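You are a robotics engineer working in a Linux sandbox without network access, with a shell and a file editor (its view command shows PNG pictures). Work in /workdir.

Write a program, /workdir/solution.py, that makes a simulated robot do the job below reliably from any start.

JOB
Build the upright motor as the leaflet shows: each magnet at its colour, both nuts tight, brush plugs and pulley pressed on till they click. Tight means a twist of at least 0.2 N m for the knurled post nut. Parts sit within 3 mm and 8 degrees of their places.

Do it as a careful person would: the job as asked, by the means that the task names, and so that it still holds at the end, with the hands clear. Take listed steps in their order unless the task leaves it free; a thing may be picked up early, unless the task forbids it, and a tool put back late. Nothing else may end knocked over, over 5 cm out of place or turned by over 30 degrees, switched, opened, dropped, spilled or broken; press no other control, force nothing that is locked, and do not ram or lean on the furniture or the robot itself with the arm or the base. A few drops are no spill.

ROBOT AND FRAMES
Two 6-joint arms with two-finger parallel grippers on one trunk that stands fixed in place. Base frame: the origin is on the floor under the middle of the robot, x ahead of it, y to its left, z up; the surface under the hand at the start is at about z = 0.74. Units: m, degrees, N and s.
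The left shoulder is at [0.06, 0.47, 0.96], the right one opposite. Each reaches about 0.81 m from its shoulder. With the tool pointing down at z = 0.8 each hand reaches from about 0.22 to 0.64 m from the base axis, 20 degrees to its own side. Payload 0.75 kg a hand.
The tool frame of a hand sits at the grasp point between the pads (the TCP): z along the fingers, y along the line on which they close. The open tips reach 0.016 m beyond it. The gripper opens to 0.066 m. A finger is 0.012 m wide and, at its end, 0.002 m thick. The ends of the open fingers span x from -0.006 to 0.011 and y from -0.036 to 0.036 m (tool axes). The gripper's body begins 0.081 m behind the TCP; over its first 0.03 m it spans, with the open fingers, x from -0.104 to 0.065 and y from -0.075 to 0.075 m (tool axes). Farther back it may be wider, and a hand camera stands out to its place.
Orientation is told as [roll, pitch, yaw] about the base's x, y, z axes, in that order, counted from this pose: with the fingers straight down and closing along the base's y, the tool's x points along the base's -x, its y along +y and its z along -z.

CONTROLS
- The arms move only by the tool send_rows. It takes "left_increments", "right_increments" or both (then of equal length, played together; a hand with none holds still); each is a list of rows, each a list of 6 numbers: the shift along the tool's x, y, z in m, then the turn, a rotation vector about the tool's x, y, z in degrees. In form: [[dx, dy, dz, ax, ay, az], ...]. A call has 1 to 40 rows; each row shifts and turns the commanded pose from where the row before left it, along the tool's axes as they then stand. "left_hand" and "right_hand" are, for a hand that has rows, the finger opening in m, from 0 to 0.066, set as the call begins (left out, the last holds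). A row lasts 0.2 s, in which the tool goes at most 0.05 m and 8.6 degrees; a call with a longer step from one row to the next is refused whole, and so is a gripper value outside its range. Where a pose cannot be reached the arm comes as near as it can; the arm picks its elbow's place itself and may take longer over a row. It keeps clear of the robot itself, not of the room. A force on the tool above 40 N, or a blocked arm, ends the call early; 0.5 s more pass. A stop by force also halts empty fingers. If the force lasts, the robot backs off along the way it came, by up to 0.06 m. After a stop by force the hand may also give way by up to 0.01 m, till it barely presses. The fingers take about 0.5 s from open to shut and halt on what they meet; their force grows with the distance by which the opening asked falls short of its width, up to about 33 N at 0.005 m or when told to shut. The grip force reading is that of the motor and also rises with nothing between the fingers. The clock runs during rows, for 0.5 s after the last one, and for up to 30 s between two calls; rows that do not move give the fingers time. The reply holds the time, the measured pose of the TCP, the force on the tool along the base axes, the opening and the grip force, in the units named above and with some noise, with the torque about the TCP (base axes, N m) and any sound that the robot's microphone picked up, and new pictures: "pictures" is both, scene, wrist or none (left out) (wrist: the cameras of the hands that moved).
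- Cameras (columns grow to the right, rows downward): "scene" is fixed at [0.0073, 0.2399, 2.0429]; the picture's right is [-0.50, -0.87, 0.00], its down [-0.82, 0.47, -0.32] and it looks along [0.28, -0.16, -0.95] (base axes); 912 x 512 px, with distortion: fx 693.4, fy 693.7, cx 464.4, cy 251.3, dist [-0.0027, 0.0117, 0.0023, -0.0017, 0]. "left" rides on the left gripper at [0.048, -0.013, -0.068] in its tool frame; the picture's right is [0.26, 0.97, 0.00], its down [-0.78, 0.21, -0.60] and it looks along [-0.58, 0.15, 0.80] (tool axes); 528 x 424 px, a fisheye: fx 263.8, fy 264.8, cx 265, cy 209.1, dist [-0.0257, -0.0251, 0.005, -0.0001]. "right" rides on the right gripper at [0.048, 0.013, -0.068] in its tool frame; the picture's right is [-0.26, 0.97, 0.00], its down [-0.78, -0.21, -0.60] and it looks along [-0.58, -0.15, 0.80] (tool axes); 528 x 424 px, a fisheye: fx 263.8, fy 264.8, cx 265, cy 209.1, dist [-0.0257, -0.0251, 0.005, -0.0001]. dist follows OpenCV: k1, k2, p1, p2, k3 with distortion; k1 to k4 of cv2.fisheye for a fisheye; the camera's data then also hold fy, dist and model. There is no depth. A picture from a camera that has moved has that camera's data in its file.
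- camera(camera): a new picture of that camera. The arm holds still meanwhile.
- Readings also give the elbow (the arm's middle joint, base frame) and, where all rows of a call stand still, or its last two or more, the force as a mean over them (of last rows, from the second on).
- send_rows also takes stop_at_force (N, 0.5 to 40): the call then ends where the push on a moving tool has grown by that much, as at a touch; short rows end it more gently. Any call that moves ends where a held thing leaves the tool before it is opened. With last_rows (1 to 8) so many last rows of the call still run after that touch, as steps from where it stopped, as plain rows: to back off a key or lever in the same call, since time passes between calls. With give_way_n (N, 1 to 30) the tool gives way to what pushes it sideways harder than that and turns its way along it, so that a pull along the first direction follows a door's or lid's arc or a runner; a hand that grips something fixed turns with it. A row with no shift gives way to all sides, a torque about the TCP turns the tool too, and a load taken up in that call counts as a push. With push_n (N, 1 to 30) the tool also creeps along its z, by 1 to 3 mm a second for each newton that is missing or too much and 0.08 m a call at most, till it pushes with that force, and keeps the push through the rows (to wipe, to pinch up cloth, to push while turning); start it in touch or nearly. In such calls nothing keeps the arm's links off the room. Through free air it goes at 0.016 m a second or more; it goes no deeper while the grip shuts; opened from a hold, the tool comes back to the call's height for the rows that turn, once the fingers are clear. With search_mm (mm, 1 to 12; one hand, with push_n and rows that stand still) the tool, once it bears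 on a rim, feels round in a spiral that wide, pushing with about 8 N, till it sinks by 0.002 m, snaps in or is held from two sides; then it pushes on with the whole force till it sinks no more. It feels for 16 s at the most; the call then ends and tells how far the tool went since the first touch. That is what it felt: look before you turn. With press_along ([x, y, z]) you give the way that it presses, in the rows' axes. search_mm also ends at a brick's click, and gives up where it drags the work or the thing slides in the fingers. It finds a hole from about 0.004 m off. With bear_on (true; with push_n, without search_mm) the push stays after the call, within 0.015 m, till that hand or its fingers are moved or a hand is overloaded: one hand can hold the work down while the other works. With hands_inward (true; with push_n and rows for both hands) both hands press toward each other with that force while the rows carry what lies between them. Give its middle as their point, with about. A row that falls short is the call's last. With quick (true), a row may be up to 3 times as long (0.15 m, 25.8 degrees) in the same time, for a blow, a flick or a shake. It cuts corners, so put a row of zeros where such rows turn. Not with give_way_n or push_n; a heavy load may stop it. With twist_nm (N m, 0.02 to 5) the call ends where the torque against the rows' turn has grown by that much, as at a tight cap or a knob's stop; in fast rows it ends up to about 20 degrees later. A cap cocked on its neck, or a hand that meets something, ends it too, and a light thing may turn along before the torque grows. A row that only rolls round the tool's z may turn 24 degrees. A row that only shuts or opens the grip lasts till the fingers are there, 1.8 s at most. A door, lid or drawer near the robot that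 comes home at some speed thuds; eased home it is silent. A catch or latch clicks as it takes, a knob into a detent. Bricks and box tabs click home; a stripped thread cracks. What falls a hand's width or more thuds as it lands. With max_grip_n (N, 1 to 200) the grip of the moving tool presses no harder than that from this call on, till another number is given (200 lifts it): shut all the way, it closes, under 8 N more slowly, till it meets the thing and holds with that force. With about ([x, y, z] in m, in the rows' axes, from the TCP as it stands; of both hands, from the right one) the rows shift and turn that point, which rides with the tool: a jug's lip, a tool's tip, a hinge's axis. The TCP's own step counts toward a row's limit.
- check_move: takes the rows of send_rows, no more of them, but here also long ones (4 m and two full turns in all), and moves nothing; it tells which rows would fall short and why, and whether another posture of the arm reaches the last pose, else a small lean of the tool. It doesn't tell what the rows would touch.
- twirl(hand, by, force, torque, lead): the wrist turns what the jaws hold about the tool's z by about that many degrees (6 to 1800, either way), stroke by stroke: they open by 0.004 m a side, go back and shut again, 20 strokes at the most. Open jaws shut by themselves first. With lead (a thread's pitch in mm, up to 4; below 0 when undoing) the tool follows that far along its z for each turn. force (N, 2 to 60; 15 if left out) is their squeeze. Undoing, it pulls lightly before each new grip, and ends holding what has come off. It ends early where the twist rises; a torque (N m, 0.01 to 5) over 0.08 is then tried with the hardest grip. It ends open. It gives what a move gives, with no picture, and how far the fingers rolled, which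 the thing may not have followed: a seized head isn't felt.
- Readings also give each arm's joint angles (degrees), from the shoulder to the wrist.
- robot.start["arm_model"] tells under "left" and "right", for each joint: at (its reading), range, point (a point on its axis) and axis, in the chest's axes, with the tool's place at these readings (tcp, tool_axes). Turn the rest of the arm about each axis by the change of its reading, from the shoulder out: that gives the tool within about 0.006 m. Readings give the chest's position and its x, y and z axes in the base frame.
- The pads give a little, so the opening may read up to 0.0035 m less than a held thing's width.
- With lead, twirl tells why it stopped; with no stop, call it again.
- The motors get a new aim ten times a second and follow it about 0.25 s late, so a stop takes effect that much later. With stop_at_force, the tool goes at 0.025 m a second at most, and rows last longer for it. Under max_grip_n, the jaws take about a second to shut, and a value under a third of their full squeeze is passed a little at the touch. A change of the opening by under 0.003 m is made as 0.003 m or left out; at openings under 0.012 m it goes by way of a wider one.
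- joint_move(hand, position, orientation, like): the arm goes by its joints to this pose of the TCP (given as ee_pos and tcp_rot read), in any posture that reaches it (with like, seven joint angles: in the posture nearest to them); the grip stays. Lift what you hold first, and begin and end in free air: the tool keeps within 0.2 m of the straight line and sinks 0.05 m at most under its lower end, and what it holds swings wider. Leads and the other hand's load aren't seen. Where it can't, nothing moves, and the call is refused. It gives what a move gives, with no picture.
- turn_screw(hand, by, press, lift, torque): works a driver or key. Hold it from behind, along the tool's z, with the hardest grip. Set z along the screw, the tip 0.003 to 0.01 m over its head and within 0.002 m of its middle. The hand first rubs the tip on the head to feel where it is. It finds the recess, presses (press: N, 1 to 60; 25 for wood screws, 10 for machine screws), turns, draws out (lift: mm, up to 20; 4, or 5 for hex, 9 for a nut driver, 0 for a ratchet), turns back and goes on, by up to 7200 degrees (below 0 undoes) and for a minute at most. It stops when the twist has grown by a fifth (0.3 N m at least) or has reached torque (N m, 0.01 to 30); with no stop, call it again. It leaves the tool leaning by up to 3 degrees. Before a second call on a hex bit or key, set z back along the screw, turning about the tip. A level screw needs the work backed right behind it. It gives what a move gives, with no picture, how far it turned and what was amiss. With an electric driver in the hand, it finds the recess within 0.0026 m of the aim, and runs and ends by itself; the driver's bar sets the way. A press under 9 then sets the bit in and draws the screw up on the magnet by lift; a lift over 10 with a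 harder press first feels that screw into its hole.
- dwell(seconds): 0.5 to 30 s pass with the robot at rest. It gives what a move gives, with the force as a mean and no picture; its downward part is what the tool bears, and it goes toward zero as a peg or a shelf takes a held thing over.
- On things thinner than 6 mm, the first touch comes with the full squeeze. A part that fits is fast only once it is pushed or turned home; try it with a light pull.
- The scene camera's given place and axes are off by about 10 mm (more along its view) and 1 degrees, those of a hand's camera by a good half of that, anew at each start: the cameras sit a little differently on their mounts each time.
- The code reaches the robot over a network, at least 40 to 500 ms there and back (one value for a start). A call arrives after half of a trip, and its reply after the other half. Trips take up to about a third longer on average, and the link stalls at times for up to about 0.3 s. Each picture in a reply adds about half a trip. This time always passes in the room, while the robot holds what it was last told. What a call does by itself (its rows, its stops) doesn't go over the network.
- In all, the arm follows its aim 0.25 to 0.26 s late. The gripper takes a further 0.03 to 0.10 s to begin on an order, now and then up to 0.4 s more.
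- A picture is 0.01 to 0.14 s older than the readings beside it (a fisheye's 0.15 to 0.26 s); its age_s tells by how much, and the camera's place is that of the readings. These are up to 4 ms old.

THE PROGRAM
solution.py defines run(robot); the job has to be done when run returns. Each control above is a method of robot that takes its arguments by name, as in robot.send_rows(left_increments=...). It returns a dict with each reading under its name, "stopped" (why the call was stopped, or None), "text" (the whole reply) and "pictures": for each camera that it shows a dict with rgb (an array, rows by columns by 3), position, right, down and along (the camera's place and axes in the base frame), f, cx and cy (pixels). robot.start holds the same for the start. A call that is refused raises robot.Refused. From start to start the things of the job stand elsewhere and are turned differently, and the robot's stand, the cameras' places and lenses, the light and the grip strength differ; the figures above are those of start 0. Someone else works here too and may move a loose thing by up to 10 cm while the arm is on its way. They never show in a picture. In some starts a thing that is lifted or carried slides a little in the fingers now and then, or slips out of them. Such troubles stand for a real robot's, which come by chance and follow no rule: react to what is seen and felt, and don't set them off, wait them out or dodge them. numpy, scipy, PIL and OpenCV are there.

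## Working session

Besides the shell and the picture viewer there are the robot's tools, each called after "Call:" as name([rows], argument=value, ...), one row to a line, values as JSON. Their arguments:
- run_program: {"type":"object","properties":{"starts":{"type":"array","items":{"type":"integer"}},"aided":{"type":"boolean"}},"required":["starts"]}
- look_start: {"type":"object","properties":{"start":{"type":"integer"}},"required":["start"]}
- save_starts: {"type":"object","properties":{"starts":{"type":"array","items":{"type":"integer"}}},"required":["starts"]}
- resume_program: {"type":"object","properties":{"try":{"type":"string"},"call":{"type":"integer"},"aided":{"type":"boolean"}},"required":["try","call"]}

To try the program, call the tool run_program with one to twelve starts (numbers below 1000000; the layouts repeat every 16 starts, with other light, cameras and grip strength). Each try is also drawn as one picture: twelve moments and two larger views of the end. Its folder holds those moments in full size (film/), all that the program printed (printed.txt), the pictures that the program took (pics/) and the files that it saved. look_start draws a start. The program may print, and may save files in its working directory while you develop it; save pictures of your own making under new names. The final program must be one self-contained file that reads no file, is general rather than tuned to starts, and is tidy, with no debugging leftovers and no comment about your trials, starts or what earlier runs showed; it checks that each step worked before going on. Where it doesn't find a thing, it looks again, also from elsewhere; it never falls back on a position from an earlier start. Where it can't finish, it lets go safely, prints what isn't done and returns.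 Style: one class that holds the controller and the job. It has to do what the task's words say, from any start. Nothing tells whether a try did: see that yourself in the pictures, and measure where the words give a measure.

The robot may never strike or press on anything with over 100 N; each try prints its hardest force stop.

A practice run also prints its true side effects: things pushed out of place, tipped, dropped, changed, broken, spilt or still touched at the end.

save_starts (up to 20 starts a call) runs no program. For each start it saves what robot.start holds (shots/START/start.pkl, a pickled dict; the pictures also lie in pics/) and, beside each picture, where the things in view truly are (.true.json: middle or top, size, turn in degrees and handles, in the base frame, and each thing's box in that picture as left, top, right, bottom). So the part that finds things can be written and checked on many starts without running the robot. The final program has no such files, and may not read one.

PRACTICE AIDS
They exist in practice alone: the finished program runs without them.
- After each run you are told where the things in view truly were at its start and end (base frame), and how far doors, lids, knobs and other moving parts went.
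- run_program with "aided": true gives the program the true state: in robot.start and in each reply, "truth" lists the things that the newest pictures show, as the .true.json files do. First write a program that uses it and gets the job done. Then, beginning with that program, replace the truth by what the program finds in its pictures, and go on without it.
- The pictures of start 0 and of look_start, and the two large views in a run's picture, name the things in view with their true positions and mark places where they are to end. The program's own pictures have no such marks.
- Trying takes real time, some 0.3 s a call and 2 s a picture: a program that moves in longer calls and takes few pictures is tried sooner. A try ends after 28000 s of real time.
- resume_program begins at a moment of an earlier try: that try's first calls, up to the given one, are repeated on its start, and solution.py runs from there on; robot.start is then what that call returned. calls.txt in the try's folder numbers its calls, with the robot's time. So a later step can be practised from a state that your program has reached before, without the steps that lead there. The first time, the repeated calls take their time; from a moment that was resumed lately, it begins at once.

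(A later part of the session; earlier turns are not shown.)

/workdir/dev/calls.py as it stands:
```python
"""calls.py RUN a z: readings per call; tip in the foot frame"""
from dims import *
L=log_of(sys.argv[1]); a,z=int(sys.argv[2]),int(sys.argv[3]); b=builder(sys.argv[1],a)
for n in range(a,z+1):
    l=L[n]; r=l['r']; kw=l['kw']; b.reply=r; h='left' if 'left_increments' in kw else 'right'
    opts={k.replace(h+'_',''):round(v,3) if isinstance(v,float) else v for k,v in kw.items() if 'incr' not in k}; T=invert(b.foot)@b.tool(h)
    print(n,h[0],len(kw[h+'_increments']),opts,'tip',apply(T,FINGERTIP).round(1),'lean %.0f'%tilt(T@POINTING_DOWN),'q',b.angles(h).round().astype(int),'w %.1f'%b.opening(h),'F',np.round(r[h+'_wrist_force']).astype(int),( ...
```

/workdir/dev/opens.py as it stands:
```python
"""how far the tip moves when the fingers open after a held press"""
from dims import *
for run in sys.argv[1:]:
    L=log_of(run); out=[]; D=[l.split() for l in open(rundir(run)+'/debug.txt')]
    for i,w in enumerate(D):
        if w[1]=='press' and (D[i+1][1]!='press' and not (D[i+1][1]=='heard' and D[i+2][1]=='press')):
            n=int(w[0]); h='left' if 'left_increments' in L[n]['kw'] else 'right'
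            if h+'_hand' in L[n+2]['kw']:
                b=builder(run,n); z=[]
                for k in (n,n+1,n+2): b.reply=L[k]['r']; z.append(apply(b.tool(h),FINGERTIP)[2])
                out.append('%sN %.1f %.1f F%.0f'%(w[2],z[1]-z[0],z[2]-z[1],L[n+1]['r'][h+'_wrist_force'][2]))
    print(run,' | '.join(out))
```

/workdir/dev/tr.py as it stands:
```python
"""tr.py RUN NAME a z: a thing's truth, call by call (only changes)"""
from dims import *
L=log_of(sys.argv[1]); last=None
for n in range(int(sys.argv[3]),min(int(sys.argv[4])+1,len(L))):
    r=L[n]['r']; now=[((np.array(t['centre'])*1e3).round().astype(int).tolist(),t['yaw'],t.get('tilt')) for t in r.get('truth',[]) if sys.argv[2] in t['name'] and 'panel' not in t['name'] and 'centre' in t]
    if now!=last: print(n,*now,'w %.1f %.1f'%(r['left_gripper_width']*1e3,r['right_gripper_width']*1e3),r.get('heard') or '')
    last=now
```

Call:
run_program(starts=[157,173,150,152,155,159,156,154], aided=true)

```text
start 157: the program ran to its end; ended at 1686 s after 692 calls; force stops 0; side effects: none; picture: runs/045_start157/film.png
truly, at the start (base frame, m): steel yoke ring middle [0.481, 0.305, 0.756], turned 70.0 degrees; red magnet middle [0.411, 0.301, 0.759], turned -25.0 degrees; blue magnet middle [0.383, 0.246, 0.759], turned 140.0 degrees; copper armature middle [0.442, 0.219, 0.789], turned 11.0 degrees; white thrust collar middle [0.434, 0.006, 0.744], turned -47.0 degrees; brown bearing bridge middle [0.636, 0.235, 0.744], turned -106.0 degrees; knurled post nut middle [0.408, 0.079, 0.746], turned -29.0 degrees; knurled post nut middle [0.426, -0.046, 0.746], turned -65.0 degrees; black brush plug middle [0.492, 0.002, 0.746], turned -137.0 degrees; black brush plug middle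 [0.662, -0.088, 0.746], turned -25.0 degrees; yellow drive pulley middle [0.506, -0.063, 0.746], turned -150.0 degrees; motor foot middle [0.5, 0.11, 0.786], turned -90.0 degrees; blue mailer right inner wall middle [0.477, 0.436, 0.741], turned to 0.0 degrees (shut 90.0, open 0.0); drilled parts block middle [0.635, 0.01, 0.751], turned -90.0 degrees; blue mailer right wall top middle [0.477, 0.47, 0.741], turned to 0.0 degrees (shut 90.0, open 0.0); blue mailer right front ear middle [0.385, 0.513, 0.741], turned to -0.0 degrees (shut 90.0, open 0.0)
truly, at the end (base frame, m): steel yoke ring middle [0.488, 0.109, 0.77], turned 20.0 degrees; red magnet middle [0.491, 0.127, 0.776], turned 80.0 degrees; blue magnet middle [0.487, 0.09, 0.776], turned -95.0 degrees; copper armature middle [0.489, 0.109, 0.804], turned -54.0 degrees; brown bearing bridge middle [0.488, 0.108, 0.819], turned -98.0 degrees; knurled post nut middle [0.483, 0.063, 0.829], turned -60.0 degrees; knurled post nut middle [0.495, 0.154, 0.829], turned -20.0 degrees; black brush plug middle [0.49, 0.123, 0.822], turned 103.0 degrees; black brush plug middle [0.487, 0.094, 0.822], turned 110.0 degrees; yellow drive pulley middle [0.489, 0.109, 0.846], turned -144.0 degrees; blue mailer right front ear middle [0.385, 0.513, 0.741], turned to -0.0 degrees (shut 90.0, open 0.0); blue mailer right inner wall middle [0.477, 0.436, 0.741], turned to 0.0 degrees (shut 90.0, open 0.0); blue mailer right wall top middle [0.477, 0.47, 0.741], turned to 0.0 degrees (shut 90.0, open 0.0); blue mailer right outer wall middle [0.477, 0.505, 0.741], turned to 0.0 degrees (shut 90.0, open 0.0); blue mailer front wall middle [0.384, 0.645, 0.741], turned to 0.0 degrees (shut 90.0, open 0.0); blue mailer right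 back ear middle [0.569, 0.513, 0.741], turned to 0.0 degrees (shut 90.0, open 0.0)
truly, parts that move: blue mailer right inner wall turns from 90 (shut) to 0 (open) degrees: 0 at the start, 0 to 0 on the way, 0 at the end; blue mailer right wall top turns from 90 (shut) to 0 (open) degrees: 0 at the start, 0 to 0 on the way, 0 at the end; blue mailer right front ear turns from 90 (shut) to 0 (open) degrees: -0 at the start, -0 to -0 on the way, -0 at the end; blue mailer right outer wall turns from 90 (shut) to 0 (open) degrees: 0 at the start, 0 to 0 on the way, 0 at the end; blue mailer front wall turns from 90 (shut) to 0 (open) degrees: 0 at the start, 0 to 0 on the way, 0 at the end; blue mailer right back ear turns from 90 (shut) to 0 (open) degrees: 0 at the start, 0 to 0 on the way, 0 at the end; blue mailer right lid wing turns from 90 (shut) to 0 (open) degrees: 0 at the start, 0 to 0 on the way, 0 at the end
pulley: the pulley is not where it was
The motor is built.
time 1685.5 calls 693

start 173: the program ran to its end; ended at 1680 s after 639 calls; force stops 0; side effects: none; picture: runs/045_start173/film.png
truly, at the start (base frame, m): steel yoke ring middle [0.481, 0.305, 0.756], turned 70.0 degrees; red magnet middle [0.411, 0.301, 0.759], turned -25.0 degrees; blue magnet middle [0.383, 0.246, 0.759], turned 140.0 degrees; copper armature middle [0.442, 0.219, 0.789], turned 11.0 degrees; white thrust collar middle [0.434, 0.006, 0.744], turned -47.0 degrees; brown bearing bridge middle [0.636, 0.235, 0.744], turned -106.0 degrees; knurled post nut middle [0.408, 0.079, 0.746], turned -29.0 degrees; knurled post nut middle [0.426, -0.046, 0.746], turned -65.0 degrees; black brush plug middle [0.492, 0.002, 0.746], turned -137.0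 degrees; black brush plug middle [0.662, -0.088, 0.746], turned -25.0 degrees; yellow drive pulley middle [0.506, -0.063, 0.746], turned -150.0 degrees; motor foot middle [0.5, 0.11, 0.786], turned -90.0 degrees; blue mailer right inner wall middle [0.477, 0.436, 0.741], turned to 0.0 degrees (shut 90.0, open 0.0); blue mailer right wall top middle [0.477, 0.47, 0.741], turned to 0.0 degrees (shut 90.0, open 0.0); blue mailer right front ear middle [0.385, 0.513, 0.741], turned to -0.0 degrees (shut 90.0, open 0.0); blue mailer right outer wall middle [0.477, 0.505, 0.741], turned to 0.0 degrees (shut 90.0, open 0.0)
truly, at the end (base frame, m): steel yoke ring middle [0.495, 0.11, 0.77], turned 21.0 degrees; red magnet middle [0.496, 0.128, 0.776], turned 82.0 degrees; blue magnet middle [0.493, 0.09, 0.776], turned -94.0 degrees; copper armature middle [0.495, 0.109, 0.804], turned -59.0 degrees; brown bearing bridge middle [0.494, 0.109, 0.819], turned -96.0 degrees; knurled post nut middle [0.491, 0.064, 0.829], turned -39.0 degrees; knurled post nut middle [0.5, 0.155, 0.829], turned -18.0 degrees; black brush plug middle [0.493, 0.095, 0.822], turned 31.0 degrees; black brush plug middle [0.496, 0.124, 0.822], turned -58.0 degrees; yellow drive pulley middle [0.495, 0.109, 0.846], turned 130.0 degrees; blue mailer right front ear middle [0.385, 0.513, 0.741], turned to -0.0 degrees (shut 90.0, open 0.0); blue mailer right inner wall middle [0.477, 0.436, 0.741], turned to 0.0 degrees (shut 90.0, open 0.0); blue mailer right wall top middle [0.477, 0.47, 0.741], turned to 0.0 degrees (shut 90.0, open 0.0); blue mailer right outer wall middle [0.477, 0.505, 0.741], turned to 0.0 degrees (shut 90.0, open 0.0); blue mailer front wall middle [0.384, 0.645, 0.741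], turned to 0.0 degrees (shut 90.0, open 0.0); blue mailer right back ear middle [0.569, 0.513, 0.741], turned to 0.0 degrees (shut 90.0, open 0.0)
truly, parts that move: blue mailer right inner wall turns from 90 (shut) to 0 (open) degrees: 0 at the start, 0 to 0 on the way, 0 at the end; blue mailer right wall top turns from 90 (shut) to 0 (open) degrees: 0 at the start, 0 to 0 on the way, 0 at the end; blue mailer right front ear turns from 90 (shut) to 0 (open) degrees: -0 at the start, -0 to -0 on the way, -0 at the end; blue mailer right outer wall turns from 90 (shut) to 0 (open) degrees: 0 at the start, 0 to 0 on the way, 0 at the end; blue mailer front wall turns from 90 (shut) to 0 (open) degrees: 0 at the start, 0 to 0 on the way, 0 at the end; blue mailer right back ear turns from 90 (shut) to 0 (open) degrees: 0 at the start, 0 to 0 on the way, 0 at the end; blue mailer right lid wing turns from 90 (shut) to 0 (open) degrees: 0 at the start, 0 to 0 on the way, 0 at the end
bridge: the bridge is not between the fingers any more
right plug: the right plug does not go in
The motor is built.
time 1679.5 calls 640

start 150: the program ran to its end; ended at 1457 s after 511 calls; force stops 0; side effects: none; picture: runs/045_start150/film.png
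truly, at the start (base frame, m): steel yoke ring middle [0.375, 0.202, 0.756], turned 168.0 degrees; red magnet middle [0.296, 0.258, 0.759], turned 122.0 degrees; blue magnet middle [0.421, 0.132, 0.759], turned 69.0 degrees; copper armature middle [0.36, -0.117, 0.789], turned 151.0 degrees; white thrust collar middle [0.515, 0.066, 0.744], turned -172.0 degrees; brown bearing bridge middle [0.523, 0.164, 0.744], turned -3.0 degrees; knurled post nut middle [0.245, 0.004, 0.746], turned -140.0 degrees; knurled post nut middle [0.284, -0.075, 0.746], turned -77.0 degrees; black brush plug middle [0.413, -0.095, 0.746], turned 73.0 degrees; black brush plug middle [0.453, -0.175, 0.746], turned 152.0 degrees; yellow drive pulley middle [0.38, -0.207, 0.746], turned -143.0 degrees; motor foot middle [0.4, 0.01, 0.786], turned -90.0 degrees; blue mailer right inner wall middle [0.377, 0.336, 0.741], turned to 0.0 degrees (shut 90.0, open 0.0); drilled parts block middle [0.535, -0.09, 0.751], turned -90.0 degrees; blue mailer right wall top middle [0.377, 0.37, 0.741], turned to 0.0 degrees (shut 90.0, open 0.0); blue mailer right front ear middle [0.285, 0.413, 0.741], turned to -0.0 degrees (shut 90.0, open 0.0)
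truly, at the end (base frame, m): steel yoke ring middle [0.4, 0.01, 0.77], turned 155.0 degrees; red magnet middle [0.401, 0.029, 0.776], turned 87.0 degrees; blue magnet middle [0.401, -0.008, 0.776], turned -86.0 degrees; copper armature middle [0.4, 0.01, 0.804], turned -179.0 degrees; brown bearing bridge middle [0.4, 0.011, 0.819], turned -89.0 degrees; knurled post nut middle [0.4, -0.036, 0.829], turned -146.0 degrees; knurled post nut middle [0.399, 0.056, 0.829], turned -87.0 degrees; black brush plug middle [0.4, 0.025, 0.822], turned -74.0 degrees; black brush plug middle [0.4, -0.004, 0.822], turned -100.0 degrees; yellow drive pulley middle [0.4, 0.01, 0.846], turned -55.0 degrees; blue mailer right front ear middle [0.285, 0.413, 0.741], turned to -0.0 degrees (shut 90.0, open 0.0); blue mailer right outer wall middle [0.377, 0.405, 0.741], turned to 0.0 degrees (shut 90.0, open 0.0); blue mailer right wall top middle [0.377, 0.37, 0.741], turned to 0.0 degrees (shut 90.0, open 0.0); blue mailer right inner wall middle [0.377, 0.336, 0.741], turned to 0.0 degrees (shut 90.0, open 0.0); blue mailer front wall middle [0.284, 0.545, 0.741], turned to 0.0 degrees (shut 90.0, open 0.0); blue mailer middle [0.377, 0.545, 0.741], turned -90.0 degrees
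truly, parts that move: blue mailer right inner wall turns from 90 (shut) to 0 (open) degrees: 0 at the start, 0 to 0 on the way, 0 at the end; blue mailer right wall top turns from 90 (shut) to 0 (open) degrees: 0 at the start, 0 to 0 on the way, 0 at the end; blue mailer right front ear turns from 90 (shut) to 0 (open) degrees: -0 at the start, -0 to -0 on the way, -0 at the end; blue mailer right outer wall turns from 90 (shut) to 0 (open) degrees: 0 at the start, 0 to 0 on the way, 0 at the end; blue mailer front wall turns from 90 (shut) to 0 (open) degrees: 0 at the start, 0 to 0 on the way, 0 at the end; blue mailer right back ear turns from 90 (shut) to 0 (open) degrees: 0 at the start, 0 to 0 on the way, 0 at the end; blue mailer right lid wing turns from 90 (shut) to 0 (open) degrees: 0 at the start, 0 to 0 on the way, 0 at the end
The motor is built.
time 1456.5 calls 512

start 152: the program ran to its end; ended at 1768 s after 602 calls; force stops 0; side effects: none; picture: runs/045_start152/film.png
truly, at the start (base frame, m): steel yoke ring middle [0.409, 0.143, 0.756], turned -75.0 degrees; red magnet middle [0.318, 0.187, 0.759], turned 162.0 degrees; blue magnet middle [0.29, 0.12, 0.759], turned -140.0 degrees; copper armature middle [0.326, -0.274, 0.789], turned -118.0 degrees; white thrust collar middle [0.319, -0.211, 0.744], turned 79.0 degrees; brown bearing bridge middle [0.534, 0.1, 0.744], turned -73.0 degrees; knurled post nut middle [0.273, -0.207, 0.746], turned -55.0 degrees; knurled post nut middle [0.255, -0.136, 0.746], turned -110.0 degrees; black brush plug middle [0.46, 0.052, 0.746], turned 172.0 degrees; black brush plug middle [0.451, -0.183, 0.746], turned 53.0 degrees; yellow drive pulley middle [0.384, -0.23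, 0.746], turned -81.0 degrees; motor foot middle [0.4, -0.04, 0.786], turned -90.0 degrees; drilled parts block middle [0.535, -0.14, 0.751], turned -90.0 degrees; blue mailer right inner wall middle [0.377, 0.286, 0.741], turned to 0.0 degrees (shut 90.0, open 0.0); blue mailer right wall top middle [0.377, 0.32, 0.741], turned to 0.0 degrees (shut 90.0, open 0.0)
truly, at the end (base frame, m): steel yoke ring middle [0.399, -0.04, 0.77], turned -140.0 degrees; red magnet middle [0.399, -0.021, 0.776], turned 88.0 degrees; blue magnet middle [0.399, -0.058, 0.776], turned -87.0 degrees; copper armature middle [0.399, -0.039, 0.804], turned -75.0 degrees; brown bearing bridge middle [0.399, -0.04, 0.819], turned -90.0 degrees; knurled post nut middle [0.398, -0.085, 0.829], turned -63.0 degrees; knurled post nut middle [0.398, 0.007, 0.829], turned -169.0 degrees; black brush plug middle [0.399, -0.025, 0.822], turned -106.0 degrees; black brush plug middle [0.399, -0.054, 0.822], turned 105.0 degrees; yellow drive pulley middle [0.399, -0.039, 0.846], turned -47.0 degrees; blue mailer right front ear middle [0.285, 0.363, 0.741], turned to -0.0 degrees (shut 90.0, open 0.0); blue mailer front wall middle [0.284, 0.495, 0.741], turned to 0.0 degrees (shut 90.0, open 0.0); blue mailer right outer wall middle [0.377, 0.355, 0.741], turned to 0.0 degrees (shut 90.0, open 0.0); blue mailer middle [0.377, 0.495, 0.741], turned -90.0 degrees; blue mailer right wall top middle [0.377, 0.32, 0.741], turned to 0.0 degrees (shut 90.0, open 0.0); blue mailer right inner wall middle [0.377, 0.286, 0.741], turned to 0.0 degrees (shut 90.0, open 0.0)
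truly, parts that move: blue mailer right inner wall turns from 90 (shut) to 0 (open) degrees: 0 at the start, 0 to 0 on the way, 0 at the end; blue mailer right wall top turns from 90 (shut) to 0 (open) degrees: 0 at the start, 0 to 0 on the way, 0 at the end; blue mailer right outer wall turns from 90 (shut) to 0 (open) degrees: 0 at the start, 0 to 0 on the way, 0 at the end; blue mailer right front ear turns from 90 (shut) to 0 (open) degrees: -0 at the start, -0 to -0 on the way, -0 at the end; blue mailer right back ear turns from 90 (shut) to 0 (open) degrees: 0 at the start, 0 to 0 on the way, 0 at the end; blue mailer front wall turns from 90 (shut) to 0 (open) degrees: 0 at the start, 0 to 0 on the way, 0 at the end; blue mailer right lid wing turns from 90 (shut) to 0 (open) degrees: 0 at the start, 0 to 0 on the way, 0 at the end
The motor is built.
time 1768.0 calls 603

start 155: the program ran to its end; ended at 1475 s after 558 calls; force stops 0; side effects: none; picture: runs/045_start155/film.png
truly, at the start (base frame, m): steel yoke ring middle [0.603, 0.085, 0.756], turned 129.0 degrees; red magnet middle [0.378, 0.295, 0.759], turned -155.0 degrees; blue magnet middle [0.307, 0.132, 0.759], turned 86.0 degrees; copper armature middle [0.345, -0.036, 0.789], turned 137.0 degrees; white thrust collar middle [0.321, 0.205, 0.744], turned 12.0 degrees; brown bearing bridge middle [0.417, 0.231, 0.744], turned -164.0 degrees; knurled post nut middle [0.364, 0.12, 0.746], turned 50.0 degrees; knurled post nut middle [0.31, -0.127, 0.746], turned 152.0 degrees; black brush plug middle [0.488, -0.074, 0.746], turned -166.0 degrees; black brush plug middle [0.438, -0.15, 0.746], turned 13.0 degrees; yellow drive pulley middle [0.365, -0.041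, 0.746], turned 64.0 degrees; motor foot middle [0.45, 0.06, 0.786], turned -90.0 degrees; blue mailer right inner wall middle [0.427, 0.386, 0.741], turned to 0.0 degrees (shut 90.0, open 0.0); blue mailer right wall top middle [0.427, 0.42, 0.741], turned to 0.0 degrees (shut 90.0, open 0.0); blue mailer right front ear middle [0.335, 0.463, 0.741], turned to -0.0 degrees (shut 90.0, open 0.0); drilled parts block middle [0.585, -0.04, 0.751], turned -90.0 degrees
truly, at the end (base frame, m): steel yoke ring middle [0.445, 0.06, 0.77], turned 84.0 degrees; red magnet middle [0.446, 0.078, 0.776], turned 85.0 degrees; blue magnet middle [0.444, 0.041, 0.776], turned -92.0 degrees; copper armature middle [0.445, 0.059, 0.804], turned 105.0 degrees; brown bearing bridge middle [0.445, 0.059, 0.819], turned 87.0 degrees; knurled post nut middle [0.448, 0.105, 0.829], turned 54.0 degrees; knurled post nut middle [0.442, 0.013, 0.829], turned 159.0 degrees; black brush plug middle [0.446, 0.073, 0.822], turned -109.0 degrees; black brush plug middle [0.444, 0.044, 0.822], turned -104.0 degrees; yellow drive pulley middle [0.445, 0.059, 0.846], turned 16.0 degrees; blue mailer right front ear middle [0.335, 0.463, 0.741], turned to -0.0 degrees (shut 90.0, open 0.0); blue mailer right wall top middle [0.427, 0.42, 0.741], turned to 0.0 degrees (shut 90.0, open 0.0); blue mailer right inner wall middle [0.427, 0.386, 0.741], turned to 0.0 degrees (shut 90.0, open 0.0); blue mailer right outer wall middle [0.427, 0.455, 0.741], turned to 0.0 degrees (shut 90.0, open 0.0); blue mailer front wall middle [0.334, 0.595, 0.741], turned to 0.0 degrees (shut 90.0, open 0.0); blue mailer middle [0.427, 0.595, 0.741], turned -90.0 degrees
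truly, parts that move: blue mailer right inner wall turns from 90 (shut) to 0 (open) degrees: 0 at the start, 0 to 0 on the way, 0 at the end; blue mailer right wall top turns from 90 (shut) to 0 (open) degrees: 0 at the start, 0 to 0 on the way, 0 at the end; blue mailer right front ear turns from 90 (shut) to 0 (open) degrees: -0 at the start, -0 to -0 on the way, -0 at the end; blue mailer right outer wall turns from 90 (shut) to 0 (open) degrees: 0 at the start, 0 to 0 on the way, 0 at the end; blue mailer front wall turns from 90 (shut) to 0 (open) degrees: 0 at the start, 0 to 0 on the way, 0 at the end; blue mailer right back ear turns from 90 (shut) to 0 (open) degrees: 0 at the start, 0 to 0 on the way, 0 at the end; blue mailer right lid wing turns from 90 (shut) to 0 (open) degrees: 0 at the start, 0 to 0 on the way, 0 at the end
The motor is built.
time 1474.6 calls 559

start 159: the program ran to its end; ended at 1543 s after 591 calls; force stops 0; side effects: none; picture: runs/045_start159/film.png
truly, at the start (base frame, m): steel yoke ring middle [0.464, 0.195, 0.756], turned -67.0 degrees; red magnet middle [0.441, 0.276, 0.759], turned 73.0 degrees; blue magnet middle [0.303, 0.107, 0.759], turned -97.0 degrees; copper armature middle [0.498, -0.129, 0.789], turned 131.0 degrees; white thrust collar middle [0.388, 0.289, 0.744], turned -5.0 degrees; brown bearing bridge middle [0.535, 0.179, 0.744], turned -89.0 degrees; knurled post nut middle [0.3, -0.019, 0.746], turned 62.0 degrees; knurled post nut middle [0.321, -0.11, 0.746], turned -96.0 degrees; black brush plug middle [0.571, 0.081, 0.746], turned 94.0 degrees; black brush plug middle [0.521, -0.036, 0.746], turned -21.0 degrees; yellow drive pulley middle [0.448, -0.063,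 0.746], turned -48.0 degrees; blue mailer right inner wall middle [0.427, 0.386, 0.741], turned to 0.0 degrees (shut 90.0, open 0.0); blue mailer right wall top middle [0.427, 0.42, 0.741], turned to 0.0 degrees (shut 90.0, open 0.0); blue mailer right outer wall middle [0.427, 0.455, 0.741], turned to 0.0 degrees (shut 90.0, open 0.0); blue mailer right back ear middle [0.519, 0.463, 0.741], turned to 0.0 degrees (shut 90.0, open 0.0); motor foot middle [0.45, 0.06, 0.786], turned -90.0 degrees
truly, at the end (base frame, m): steel yoke ring middle [0.443, 0.057, 0.77], turned -105.0 degrees; red magnet middle [0.446, 0.076, 0.776], turned 81.0 degrees; blue magnet middle [0.442, 0.038, 0.776], turned -91.0 degrees; copper armature middle [0.443, 0.057, 0.804], turned 125.0 degrees; brown bearing bridge middle [0.444, 0.057, 0.819], turned -95.0 degrees; knurled post nut middle [0.448, 0.103, 0.829], turned 65.0 degrees; knurled post nut middle [0.44, 0.011, 0.829], turned -114.0 degrees; black brush plug middle [0.442, 0.043, 0.822], turned 105.0 degrees; black brush plug middle [0.445, 0.072, 0.822], turned -81.0 degrees; yellow drive pulley middle [0.443, 0.057, 0.846], turned -84.0 degrees; blue mailer right front ear middle [0.335, 0.463, 0.741], turned to -0.0 degrees (shut 90.0, open 0.0); blue mailer right wall top middle [0.427, 0.42, 0.741], turned to 0.0 degrees (shut 90.0, open 0.0); blue mailer right outer wall middle [0.427, 0.455, 0.741], turned to 0.0 degrees (shut 90.0, open 0.0); blue mailer right inner wall middle [0.427, 0.386, 0.741], turned to 0.0 degrees (shut 90.0, open 0.0); blue mailer middle [0.427, 0.595, 0.741], turned -90.0 degrees; blue mailer right back ear middle [0.519, 0.463, 0.741], turned to 0.0 degrees (shut 90.0, open 0.0)
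truly, parts that move: blue mailer right inner wall turns from 90 (shut) to 0 (open) degrees: 0 at the start, 0 to 0 on the way, 0 at the end; blue mailer right wall top turns from 90 (shut) to 0 (open) degrees: 0 at the start, 0 to 0 on the way, 0 at the end; blue mailer right outer wall turns from 90 (shut) to 0 (open) degrees: 0 at the start, 0 to 0 on the way, 0 at the end; blue mailer right back ear turns from 90 (shut) to 0 (open) degrees: 0 at the start, 0 to 0 on the way, 0 at the end; blue mailer right front ear turns from 90 (shut) to 0 (open) degrees: -0 at the start, -0 to -0 on the way, -0 at the end; blue mailer front wall turns from 90 (shut) to 0 (open) degrees: 0 at the start, 0 to 0 on the way, 0 at the end; blue mailer right lid wing turns from 90 (shut) to 0 (open) degrees: 0 at the start, 0 to 0 on the way, 0 at the end
The motor is built.
time 1542.5 calls 592

start 156: the program ran to its end; ended at 1765 s after 632 calls; force stops 0; side effects: none; picture: runs/045_start156/film.png
truly, at the start (base frame, m): steel yoke ring middle [0.541, 0.241, 0.756], turned -108.0 degrees; red magnet middle [0.392, 0.115, 0.759], turned -14.0 degrees; blue magnet middle [0.312, -0.136, 0.759], turned -79.0 degrees; copper armature middle [0.478, 0.114, 0.789], turned -38.0 degrees; white thrust collar middle [0.29, -0.212, 0.744], turned 1.0 degrees; brown bearing bridge middle [0.577, 0.056, 0.744], turned -115.0 degrees; knurled post nut middle [0.489, -0.192, 0.746], turned 13.0 degrees; knurled post nut middle [0.347, -0.236, 0.746], turned -175.0 degrees; black brush plug middle [0.661, -0.253, 0.746], turned -118.0 degrees; black brush plug middle [0.54, -0.253, 0.746], turned -159.0 degrees; yellow drive pulley middle [0.464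, -0.241, 0.746], turned -115.0 degrees; motor foot middle [0.45, -0.04, 0.786], turned -90.0 degrees; blue mailer right inner wall middle [0.427, 0.286, 0.741], turned to 0.0 degrees (shut 90.0, open 0.0); blue mailer right wall top middle [0.427, 0.32, 0.741], turned to 0.0 degrees (shut 90.0, open 0.0); blue mailer right front ear middle [0.335, 0.363, 0.741], turned to -0.0 degrees (shut 90.0, open 0.0); blue mailer right outer wall middle [0.427, 0.355, 0.741], turned to 0.0 degrees (shut 90.0, open 0.0)
truly, at the end (base frame, m): steel yoke ring middle [0.447, -0.038, 0.77], turned -100.0 degrees; red magnet middle [0.445, -0.019, 0.776], turned 95.0 degrees; blue magnet middle [0.449, -0.057, 0.776], turned -85.0 degrees; copper armature middle [0.447, -0.039, 0.804], turned -30.0 degrees; brown bearing bridge middle [0.447, -0.038, 0.819], turned -87.0 degrees; knurled post nut middle [0.45, -0.085, 0.829], turned 8.0 degrees; knurled post nut middle [0.446, 0.007, 0.829], turned 121.0 degrees; black brush plug middle [0.448, -0.053, 0.822], turned 110.0 degrees; black brush plug middle [0.447, -0.024, 0.822], turned -117.0 degrees; yellow drive pulley middle [0.447, -0.039, 0.846], turned -68.0 degrees; blue mailer right front ear middle [0.335, 0.363, 0.741], turned to -0.0 degrees (shut 90.0, open 0.0); blue mailer front wall middle [0.334, 0.495, 0.741], turned to 0.0 degrees (shut 90.0, open 0.0); blue mailer right outer wall middle [0.427, 0.355, 0.741], turned to 0.0 degrees (shut 90.0, open 0.0); blue mailer middle [0.427, 0.495, 0.741], turned -90.0 degrees; blue mailer right wall top middle [0.427, 0.32, 0.741], turned to 0.0 degrees (shut 90.0, open 0.0); blue mailer right inner wall middle [0.427, 0.286, 0.741], turned to 0.0 degrees (shut 90.0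, open 0.0)
truly, parts that move: blue mailer right inner wall turns from 90 (shut) to 0 (open) degrees: 0 at the start, 0 to 0 on the way, 0 at the end; blue mailer right wall top turns from 90 (shut) to 0 (open) degrees: 0 at the start, 0 to 0 on the way, 0 at the end; blue mailer right front ear turns from 90 (shut) to 0 (open) degrees: -0 at the start, -0 to -0 on the way, -0 at the end; blue mailer right outer wall turns from 90 (shut) to 0 (open) degrees: 0 at the start, 0 to 0 on the way, 0 at the end; blue mailer front wall turns from 90 (shut) to 0 (open) degrees: 0 at the start, 0 to 0 on the way, 0 at the end; blue mailer right back ear turns from 90 (shut) to 0 (open) degrees: 0 at the start, 0 to 0 on the way, 0 at the end; blue mailer right lid wing turns from 90 (shut) to 0 (open) degrees: 0 at the start, 0 to 0 on the way, 0 at the end
The motor is built.
time 1765.3 calls 633

start 154: the program ran to its end; ended at 1726 s after 599 calls; force stops 0; side effects: none; picture: runs/045_start154/film.png
truly, at the start (base frame, m): steel yoke ring middle [0.546, 0.088, 0.756], turned 78.0 degrees; red magnet middle [0.361, 0.14, 0.759], turned 66.0 degrees; blue magnet middle [0.262, 0.144, 0.759], turned 158.0 degrees; copper armature middle [0.42, -0.129, 0.789], turned -120.0 degrees; white thrust collar middle [0.319, 0.019, 0.744], turned 106.0 degrees; brown bearing bridge middle [0.44, 0.197, 0.744], turned 168.0 degrees; knurled post nut middle [0.359, -0.154, 0.746], turned 122.0 degrees; knurled post nut middle [0.306, -0.105, 0.746], turned 169.0 degrees; black brush plug middle [0.572, -0.176, 0.746], turned -122.0 degrees; black brush plug middle [0.476, -0.107, 0.746], turned -117.0 degrees; yellow drive pulley middle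 [0.484, -0.188, 0.746], turned 92.0 degrees; motor foot middle [0.4, 0.01, 0.786], turned -90.0 degrees; blue mailer right inner wall middle [0.377, 0.336, 0.741], turned to 0.0 degrees (shut 90.0, open 0.0); blue mailer right wall top middle [0.377, 0.37, 0.741], turned to 0.0 degrees (shut 90.0, open 0.0); drilled parts block middle [0.535, -0.09, 0.751], turned -90.0 degrees; blue mailer right outer wall middle [0.377, 0.405, 0.741], turned to 0.0 degrees (shut 90.0, open 0.0)
truly, at the end (base frame, m): steel yoke ring middle [0.396, 0.012, 0.77], turned 64.0 degrees; red magnet middle [0.397, 0.03, 0.776], turned 89.0 degrees; blue magnet middle [0.397, -0.007, 0.776], turned -87.0 degrees; copper armature middle [0.396, 0.012, 0.804], turned -94.0 degrees; brown bearing bridge middle [0.396, 0.012, 0.819], turned 90.0 degrees; knurled post nut middle [0.396, 0.058, 0.829], turned 131.0 degrees; knurled post nut middle [0.397, -0.034, 0.829], turned 148.0 degrees; black brush plug middle [0.396, 0.027, 0.822], turned -105.0 degrees; black brush plug middle [0.396, -0.002, 0.822], turned 77.0 degrees; yellow drive pulley middle [0.396, 0.012, 0.846], turned 168.0 degrees; blue mailer right front ear middle [0.285, 0.413, 0.741], turned to -0.0 degrees (shut 90.0, open 0.0); blue mailer right outer wall middle [0.377, 0.405, 0.741], turned to 0.0 degrees (shut 90.0, open 0.0); blue mailer right wall top middle [0.377, 0.37, 0.741], turned to 0.0 degrees (shut 90.0, open 0.0); blue mailer right inner wall middle [0.377, 0.336, 0.741], turned to 0.0 degrees (shut 90.0, open 0.0); blue mailer front wall middle [0.284, 0.545, 0.741], turned to 0.0 degrees (shut 90.0, open 0.0); blue mailer middle [0.377, 0.545, 0.741], turned -90.0 degrees
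truly, parts that move: blue mailer right inner wall turns from 90 (shut) to 0 (open) degrees: 0 at the start, 0 to 0 on the way, 0 at the end; blue mailer right wall top turns from 90 (shut) to 0 (open) degrees: 0 at the start, 0 to 0 on the way, 0 at the end; blue mailer right outer wall turns from 90 (shut) to 0 (open) degrees: 0 at the start, 0 to 0 on the way, 0 at the end; blue mailer right front ear turns from 90 (shut) to 0 (open) degrees: -0 at the start, -0 to -0 on the way, -0 at the end; blue mailer front wall turns from 90 (shut) to 0 (open) degrees: 0 at the start, 0 to 0 on the way, 0 at the end; blue mailer right back ear turns from 90 (shut) to 0 (open) degrees: 0 at the start, 0 to 0 on the way, 0 at the end; blue mailer right lid wing turns from 90 (shut) to 0 (open) degrees: 0 at the start, 0 to 0 on the way, 0 at the end
blue magnet: the blue magnet has turned between the fingers
blue magnet: the blue magnet is not between the fingers any more
The motor is built.
time 1725.9 calls 600
```

```bash
cd /workdir; cp -r src src_045; grep -H "heard" runs/045*/debug.txt | grep -v snap; for r in runs/045*; do echo $r snaps $(grep -c "heard snap" $r/debug.txt) twists $(grep " twists " $r/debug.txt | sed 's/.*twists [^[]*\[\([^]]*\)\].*/\1/' | awk '{m=0; for(i=1;i<=NF;i++) if($i>m) m=$i; printf "%s ", m}') pecks $(grep -c " peck " $r/debug.txt); done; grep -H MISHAP runs/045*/debug.txt | cut -c1-140; ./py dev/opens.py 045_start157 045_start173 045_start150 045_start152 045_start155 045_start159 045_start156 045_start154
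```

```text
runs/045_start150/debug.txt:457 heard pop
runs/045_start150 snaps 4 twists 0.35 0.36 pecks 20
runs/045_start152 snaps 3 twists 0.34 0.35 pecks 30
runs/045_start154 snaps 3 twists 0.38 0.38 pecks 23
runs/045_start155 snaps 3 twists 0.33 0.36 pecks 22
runs/045_start156 snaps 3 twists 0.31 0.38 pecks 29
runs/045_start157 snaps 3 twists 0.35 0.35 pecks 33
runs/045_start159 snaps 3 twists 0.34 0.31 pecks 24
runs/045_start173 snaps 3 twists 0.28 0.34 0.34 pecks 21
runs/045_start154/debug.txt:140 MISHAP the blue magnet has turned between the fingers
runs/045_start154/debug.txt:146 MISHAP the blue magnet is not between the fingers any more
runs/045_start157/debug.txt:651 MISHAP the pulley is not where it was
runs/045_start173/debug.txt:212 MISHAP the bridge is not between the fingers any more
runs/045_start173/debug.txt:572 MISHAP the right plug does not go in
045_start157 25N 0.5 -10.5 F14 | 20N 0.4 -3.5 F7 | 20N 0.3 -7.7 F7
045_start173 10N -0.1 1.0 F9 | 10N 0.1 -6.7 F10 | 15N 0.2 -6.0 F8
045_start150 15N 0.2 -7.6 F9 | 15N 0.3 -7.0 F11 | 25N 0.4 -9.5 F9
045_start152 5N 0.0 -8.1 F10 | 20N 0.1 -0.8 F9 | 15N -0.1 -7.8 F10
045_start155 10N 0.0 -5.4 F7 | 20N 0.0 -6.1 F10 | 25N 0.2 0.2 F7
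045_start159 15N 0.1 0.1 F10 | 15N 0.1 0.4 F6 | 20N 0.1 -10.0 F6
045_start156 10N -0.1 -0.2 F9 | 25N 0.1 -4.3 F5 | 25N -0.3 -6.6 F9
045_start154 15N 0.1 -0.7 F8 | 10N 0.0 -0.0 F9 | 25N 0.2 0.1 F8
```

```bash
cd /workdir; ./py dev/calls.py 045_start150 452 461 | cut -c1-140; sed -n '/^453 /,/^47[0-9] DONE/p' runs/045_start150/debug.txt | head -30 | cut -c1-130; echo; sed -n '/^11[0-9] route blue/,/^146 MISHAP/p' runs/045_start154/debug.txt | grep -v " foot \| host \|neighbour" | head -40 | cut -c1-150; ./py dev/tr.py 045_start154 blue 125 150 | cut -c1-100
```

```text
452 r 9 {'give_way_n': 30} tip [  0.6 -12.9 101.6] lean 45 q [42 35 92 63 36 87] w 11.5 F [1 0 3]  
453 r 6 {} tip [  0.7 -13.1  91.6] lean 45 q [42 36 92 65 36 84] w 11.5 F [-1 -1  5]  
454 r 3 {} tip [  1.  -13.1  91.3] lean 45 q [42 36 92 66 36 84] w 11.5 F [-1 -2 10]  
455 r 3 {} tip [  1.2 -13.   91.1] lean 45 q [42 36 92 66 35 84] w 11.5 F [-2 -4 16]  
456 r 3 {} tip [  1.  -13.5  90.1] lean 45 q [42 36 93 66 35 84] w 11.5 F [-4 -7 21]  snap
457 r 4 {} tip [  1.  -13.5  90.3] lean 45 q [42 36 93 67 35 83] w 11.5 F [-2 -5 11]  pop
458 r 4 {'hand': 0.039} tip [  0.8 -15.5  83.3] lean 45 q [42 36 93 67 34 83] w 39.2 F [0 0 2]  snap
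459 r 9 {} tip [ -4.  -19.7 100.3] lean 43 q [42 34 93 61 37 90] w 39.2 F [ 0  0 -4]  
460 r 1 {'pictures': 'wrist'} tip [ -3.9 -19.5 100.7] lean 43 q [42 34 93 61 37 90] w 39.2 F [ 0  1 -5]  
461 r 3 {} tip [ -8.7 -22.3 125.1] lean 43 q [42 31 92 56 40 96] w 39.2 F [ 0  1 -3]  
453 lower 64.5 [0.24 0.46 3.54] [-0.6, -1.1, 5.2]
454 press 5 [  0.9  -13.73  87.94] [-1.0, -1.6, 10.4]
455 press 10 [  1.06 -13.65  87.82] [-2.2, -3.6, 16.3]
456 heard snap
456 press 15 [  0.88 -14.11  86.76] [-3.7, -6.6, 21.2]
457 heard pop
457 eased [  0.89 -14.12  87.02] [-2.1, -5.2, 11.2]
458 heard snap
460 foot sup 0.82 n 483 [ 0.05 -0.15  0.5   0.01  0.07 -0.27]
460 placed sup 0.88 n 66 [ 0.08  0.1  -2.79 -1.95  0.56  0.  ]
460 DONE right plug t=1323 [('black bru', [400, 25, 822], -74.0, 0), ('black bru', [400, -4, 822], -100.0, 0), ('motor foo', [400,
460 route pulley [('r', 0.6), ('r', 0.6)] 10.0 9.99 28
463 rest sup 0.78 n 161 pulley [ 0.4   0.08 -1.08  0.    0.   -0.  ]
465 rest sup 0.75 n 162 pulley [ 0.92 -0.08 -1.4  -0.    0.    0.  ]
466 at grasp [-0.33  0.51  0.16  0.06 -0.14  0.29] -0.1 -0.1 54.0 [0.1, 0.4, 2.3]
467 shut 26.6 33.0 [-1.8, -1.7, 3.5]
469 held sup 0.87 n 145 [ 0.12 -0.04  0.   -0.07  0.    0.13] loose [ 0.06 -0.23  1.52] slide -0.0 False
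474 held sup 0.78 n 145 [ 0.02  0.01  0.   -0.05  0.    0.09] loose [-0.04 -0.16  0.71] slide -0.0 False
474 foot sup 0.78 n 419 [ 0.3   0.26 -0.38 -0.02 -0.08  0.22]
479 held sup 0.80 n 147 [-0.02  0.    0.   -0.08  0.    0.15] loose [-0.07 -0.15  0.2 ] slide 0.0 False
479 foot sup 0.78 n 427 [-0.08 -0.    0.04  0.01  0.02 -0.06]
480 dry [0.15 0.59 7.  ]
481 peck 112.46 [0. 0.] [ 0.34  0.42 -5.2 ] [-0.2, 0.3, 1.5] 26.6
482 lower 97.46 [0.82 1.76 3.88] [3.4, 5.5, 8.3]
483 press 5 [  0.65   1.36 102.88] [3.3, 4.2, 13.4]
484 press 10 [  0.48   0.93 102.8 ] [3.4, 3.3, 16.5]
485 press 15 [  0.38   0.73 102.7 ] [3.3, 4.1, 19.9]
486 press 20 [ -0.03  -0.16 102.43] [-0.3, -0.2, 23.2]
487 press 25 [ -0.47  -0.49 102.23] [-0.4, 1.2, 26.5]
488 eased [  0.09  -0.1  102.62] [2.7, 2.6, 9.4]
Traceback (most recent call last):
  File "/workdir/dev/tr.py", line 5, in <module>
    r=L[n]['r']; now=[((np.array(t['centre'])*1e3).round().astype(int).tolist(),t['yaw'],t.get('tilt')) for t in r.get('truth',[]) if sys.argv[2] in t['name'] and 'panel' not in t['name'] and 'centre' in t]
                                                                                ~^^^^^^^
KeyError: 'yaw'
```

```bash
cd /workdir; awk '$1>=530 && $1<=573' runs/045_start173/debug.txt | grep -v " foot \|neighbour" | head -50 | cut -c1-150;  ./py dev/tr.py 045_start173 plug 545 572 | cut -c1-100 | head -20
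```

```text
530 at grasp [ 0.69 -0.44 -0.64 -0.12 -0.17  0.18] 0.36 -0.68 38.9 [-3.7, 5.8, 8.0]
531 shut 11.5 25.5 [-4.5, 3.5, 6.9]
533 held sup 0.67 n 88 [-1.57 -0.08  0.    0.13 -0.    0.29] loose [-1.57 -0.11 -0.19] slide 0.0 False
537 held sup 0.81 n 88 [ 0.03 -0.01  0.    0.11 -0.    0.25] loose [0.03 0.01 0.29] slide 0.0 False
537 host sup 0.82 n 56 bridge [-0.31  0.22 -0.04 -0.   -0.    0.61]
539 held sup 0.82 n 83 [ 0.06  0.05  0.    0.06 -0.    0.11] loose [0.05 0.11 0.49] slide 0.0 False
539 host sup 0.79 n 46 bridge [-0.5   0.52 -0.13 -0.   -0.    0.07]
540 dry [ 0.52 -0.34  7.33]
541 peck 82.88 [0. 0.] [ 0.06 -0.28 -5.23] [-6.6, 1.7, 2.6] 11.5
542 lower 64.58 [ 1.37 -1.38 12.55] [-16.3, 8.7, 15.4]
545 held sup 0.85 n 91 [-0.16 -0.1   0.    0.77 -1.04 -0.34] loose [-0.16 -0.16 -0.75] slide -0.0 True
545 host sup 0.78 n 59 bridge [-0.19  0.25 -0.07 -0.   -0.    0.48]
550 unsettled [-0.68 -0.17 -0.23  0.51 -0.69 -0.19]
551 held sup 0.86 n 82 [-0.03  0.03 -0.    0.14 -0.74 -0.17] loose [-0.03  0.11  0.77] slide -0.0 True
551 host sup 0.82 n 42 bridge [-0.41  0.61 -0.03  0.   -0.    0.2 ]
552 dry [1.16 1.1  6.48]
553 peck 82.89 [0. 0.] [-0.13  0.57 -5.67] [-6.0, 2.0, 2.3] 11.5
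554 lower 64.59 [ 0.45  0.03 12.86] [-15.7, 9.9, 15.3]
557 held sup 0.90 n 89 [-0.01 -0.04  0.    0.1   0.31  0.12] loose [-0.01 -0.01 -0.05] slide -0.0 True
557 host sup 0.85 n 64 bridge [-0.47  0.2  -0.1  -0.   -0.    0.61]
559 held sup 0.89 n 84 [ 0.04  0.01 -0.    0.12  0.05 -0.12] loose [0.04 0.09 0.37] slide 0.0 True
559 host sup 0.74 n 43 bridge [-0.66  0.42 -0.09 -0.   -0.    0.31]
560 dry [ 0.58 -0.16  8.07]
561 peck 82.97 [0. 0.] [-0.58 -0.27 -5.29] [-6.3, 3.2, 4.3] 11.5
562 lower 64.67 [ 1.39 -0.94 14.51] [-15.2, 10.1, 18.1]
565 held sup 0.88 n 89 [-0.14  0.02  0.    0.26 -1.47 -0.14] loose [-0.15  0.16  0.72] slide -0.0 True
565 host sup 0.83 n 64 bridge [-0.41  0.25 -0.11 -0.   -0.    0.51]
569 held sup 0.87 n 82 [ 0.04  0.02 -0.    0.11  0.49 -0.24] loose [0.03 0.12 0.07] slide 0.0 True
569 host sup 0.77 n 45 bridge [-0.46  0.43 -0.08 -0.   -0.    0.05]
570 dry [ 0.27 -1.03  6.49]
571 peck 82.84 [0. 0.] [-0.36 -0.38 -3.28] [-7.0, 3.7, 5.2] 11.5
572 lower 64.54 [-0.4  -0.88 15.76] [-19.2, 11.0, 20.5]
572 MISHAP the right plug does not go in
545 ([492, 95, 852], 40.0, 1) ([495, 123, 822], -57.0, 0) w 11.5 38.6 
546 ([490, 93, 846], 39.0, 0) ([495, 123, 822], -57.0, 0) w 11.5 38.6 
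547 ([491, 93, 845], 39.0, 0) ([495, 123, 822], -57.0, 0) w 11.5 38.6 
548 ([491, 93, 845], 39.0, 1) ([495, 123, 822], -57.0, 0) w 11.5 38.6 
549 ([491, 94, 843], 39.0, 1) ([495, 123, 822], -57.0, 0) w 11.5 38.6 
550 ([492, 95, 844], 39.0, 1) ([495, 123, 822], -57.0, 0) w 11.5 38.6 
552 ([493, 95, 845], 39.0, 1) ([495, 123, 822], -57.0, 0) w 11.5 38.6 
553 ([492, 95, 833], 39.0, 0) ([495, 123, 822], -57.0, 0) w 11.5 38.6 
554 ([492, 95, 833], 39.0, 1) ([495, 123, 822], -57.0, 0) w 11.5 38.6 
555 ([492, 93, 858], 39.0, 1) ([495, 123, 822], -57.0, 0) w 11.5 38.6 
556 ([492, 94, 852], 39.0, 1) ([495, 123, 822], -57.0, 0) w 11.5 38.6 
558 ([492, 94, 845], 39.0, 0) ([495, 123, 822], -57.0, 0) w 11.5 38.6 
560 ([493, 94, 847], 39.0, 1) ([495, 123, 822], -57.0, 0) w 11.5 38.6 
561 ([492, 94, 833], 39.0, 1) ([495, 123, 822], -57.0, 0) w 11.5 38.6 
562 ([493, 94, 835], 38.0, 2) ([496, 123, 823], -57.0, 1) w 11.5 38.6 
563 ([496, 94, 861], 39.0, 1) ([496, 124, 822], -58.0, 0) w 11.5 38.6 
564 ([492, 95, 852], 39.0, 0) ([496, 124, 822], -58.0, 0) w 11.5 38.6 
565 ([492, 95, 851], 39.0, 0) ([496, 124, 822], -58.0, 0) w 11.5 38.6 
566 ([489, 93, 844], 38.0, 1) ([496, 124, 822], -58.0, 0) w 11.5 38.6 
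567 ([490, 92, 844], 37.0, 1) ([496, 124, 822], -58.0, 0) w 11.5 38.6 
```

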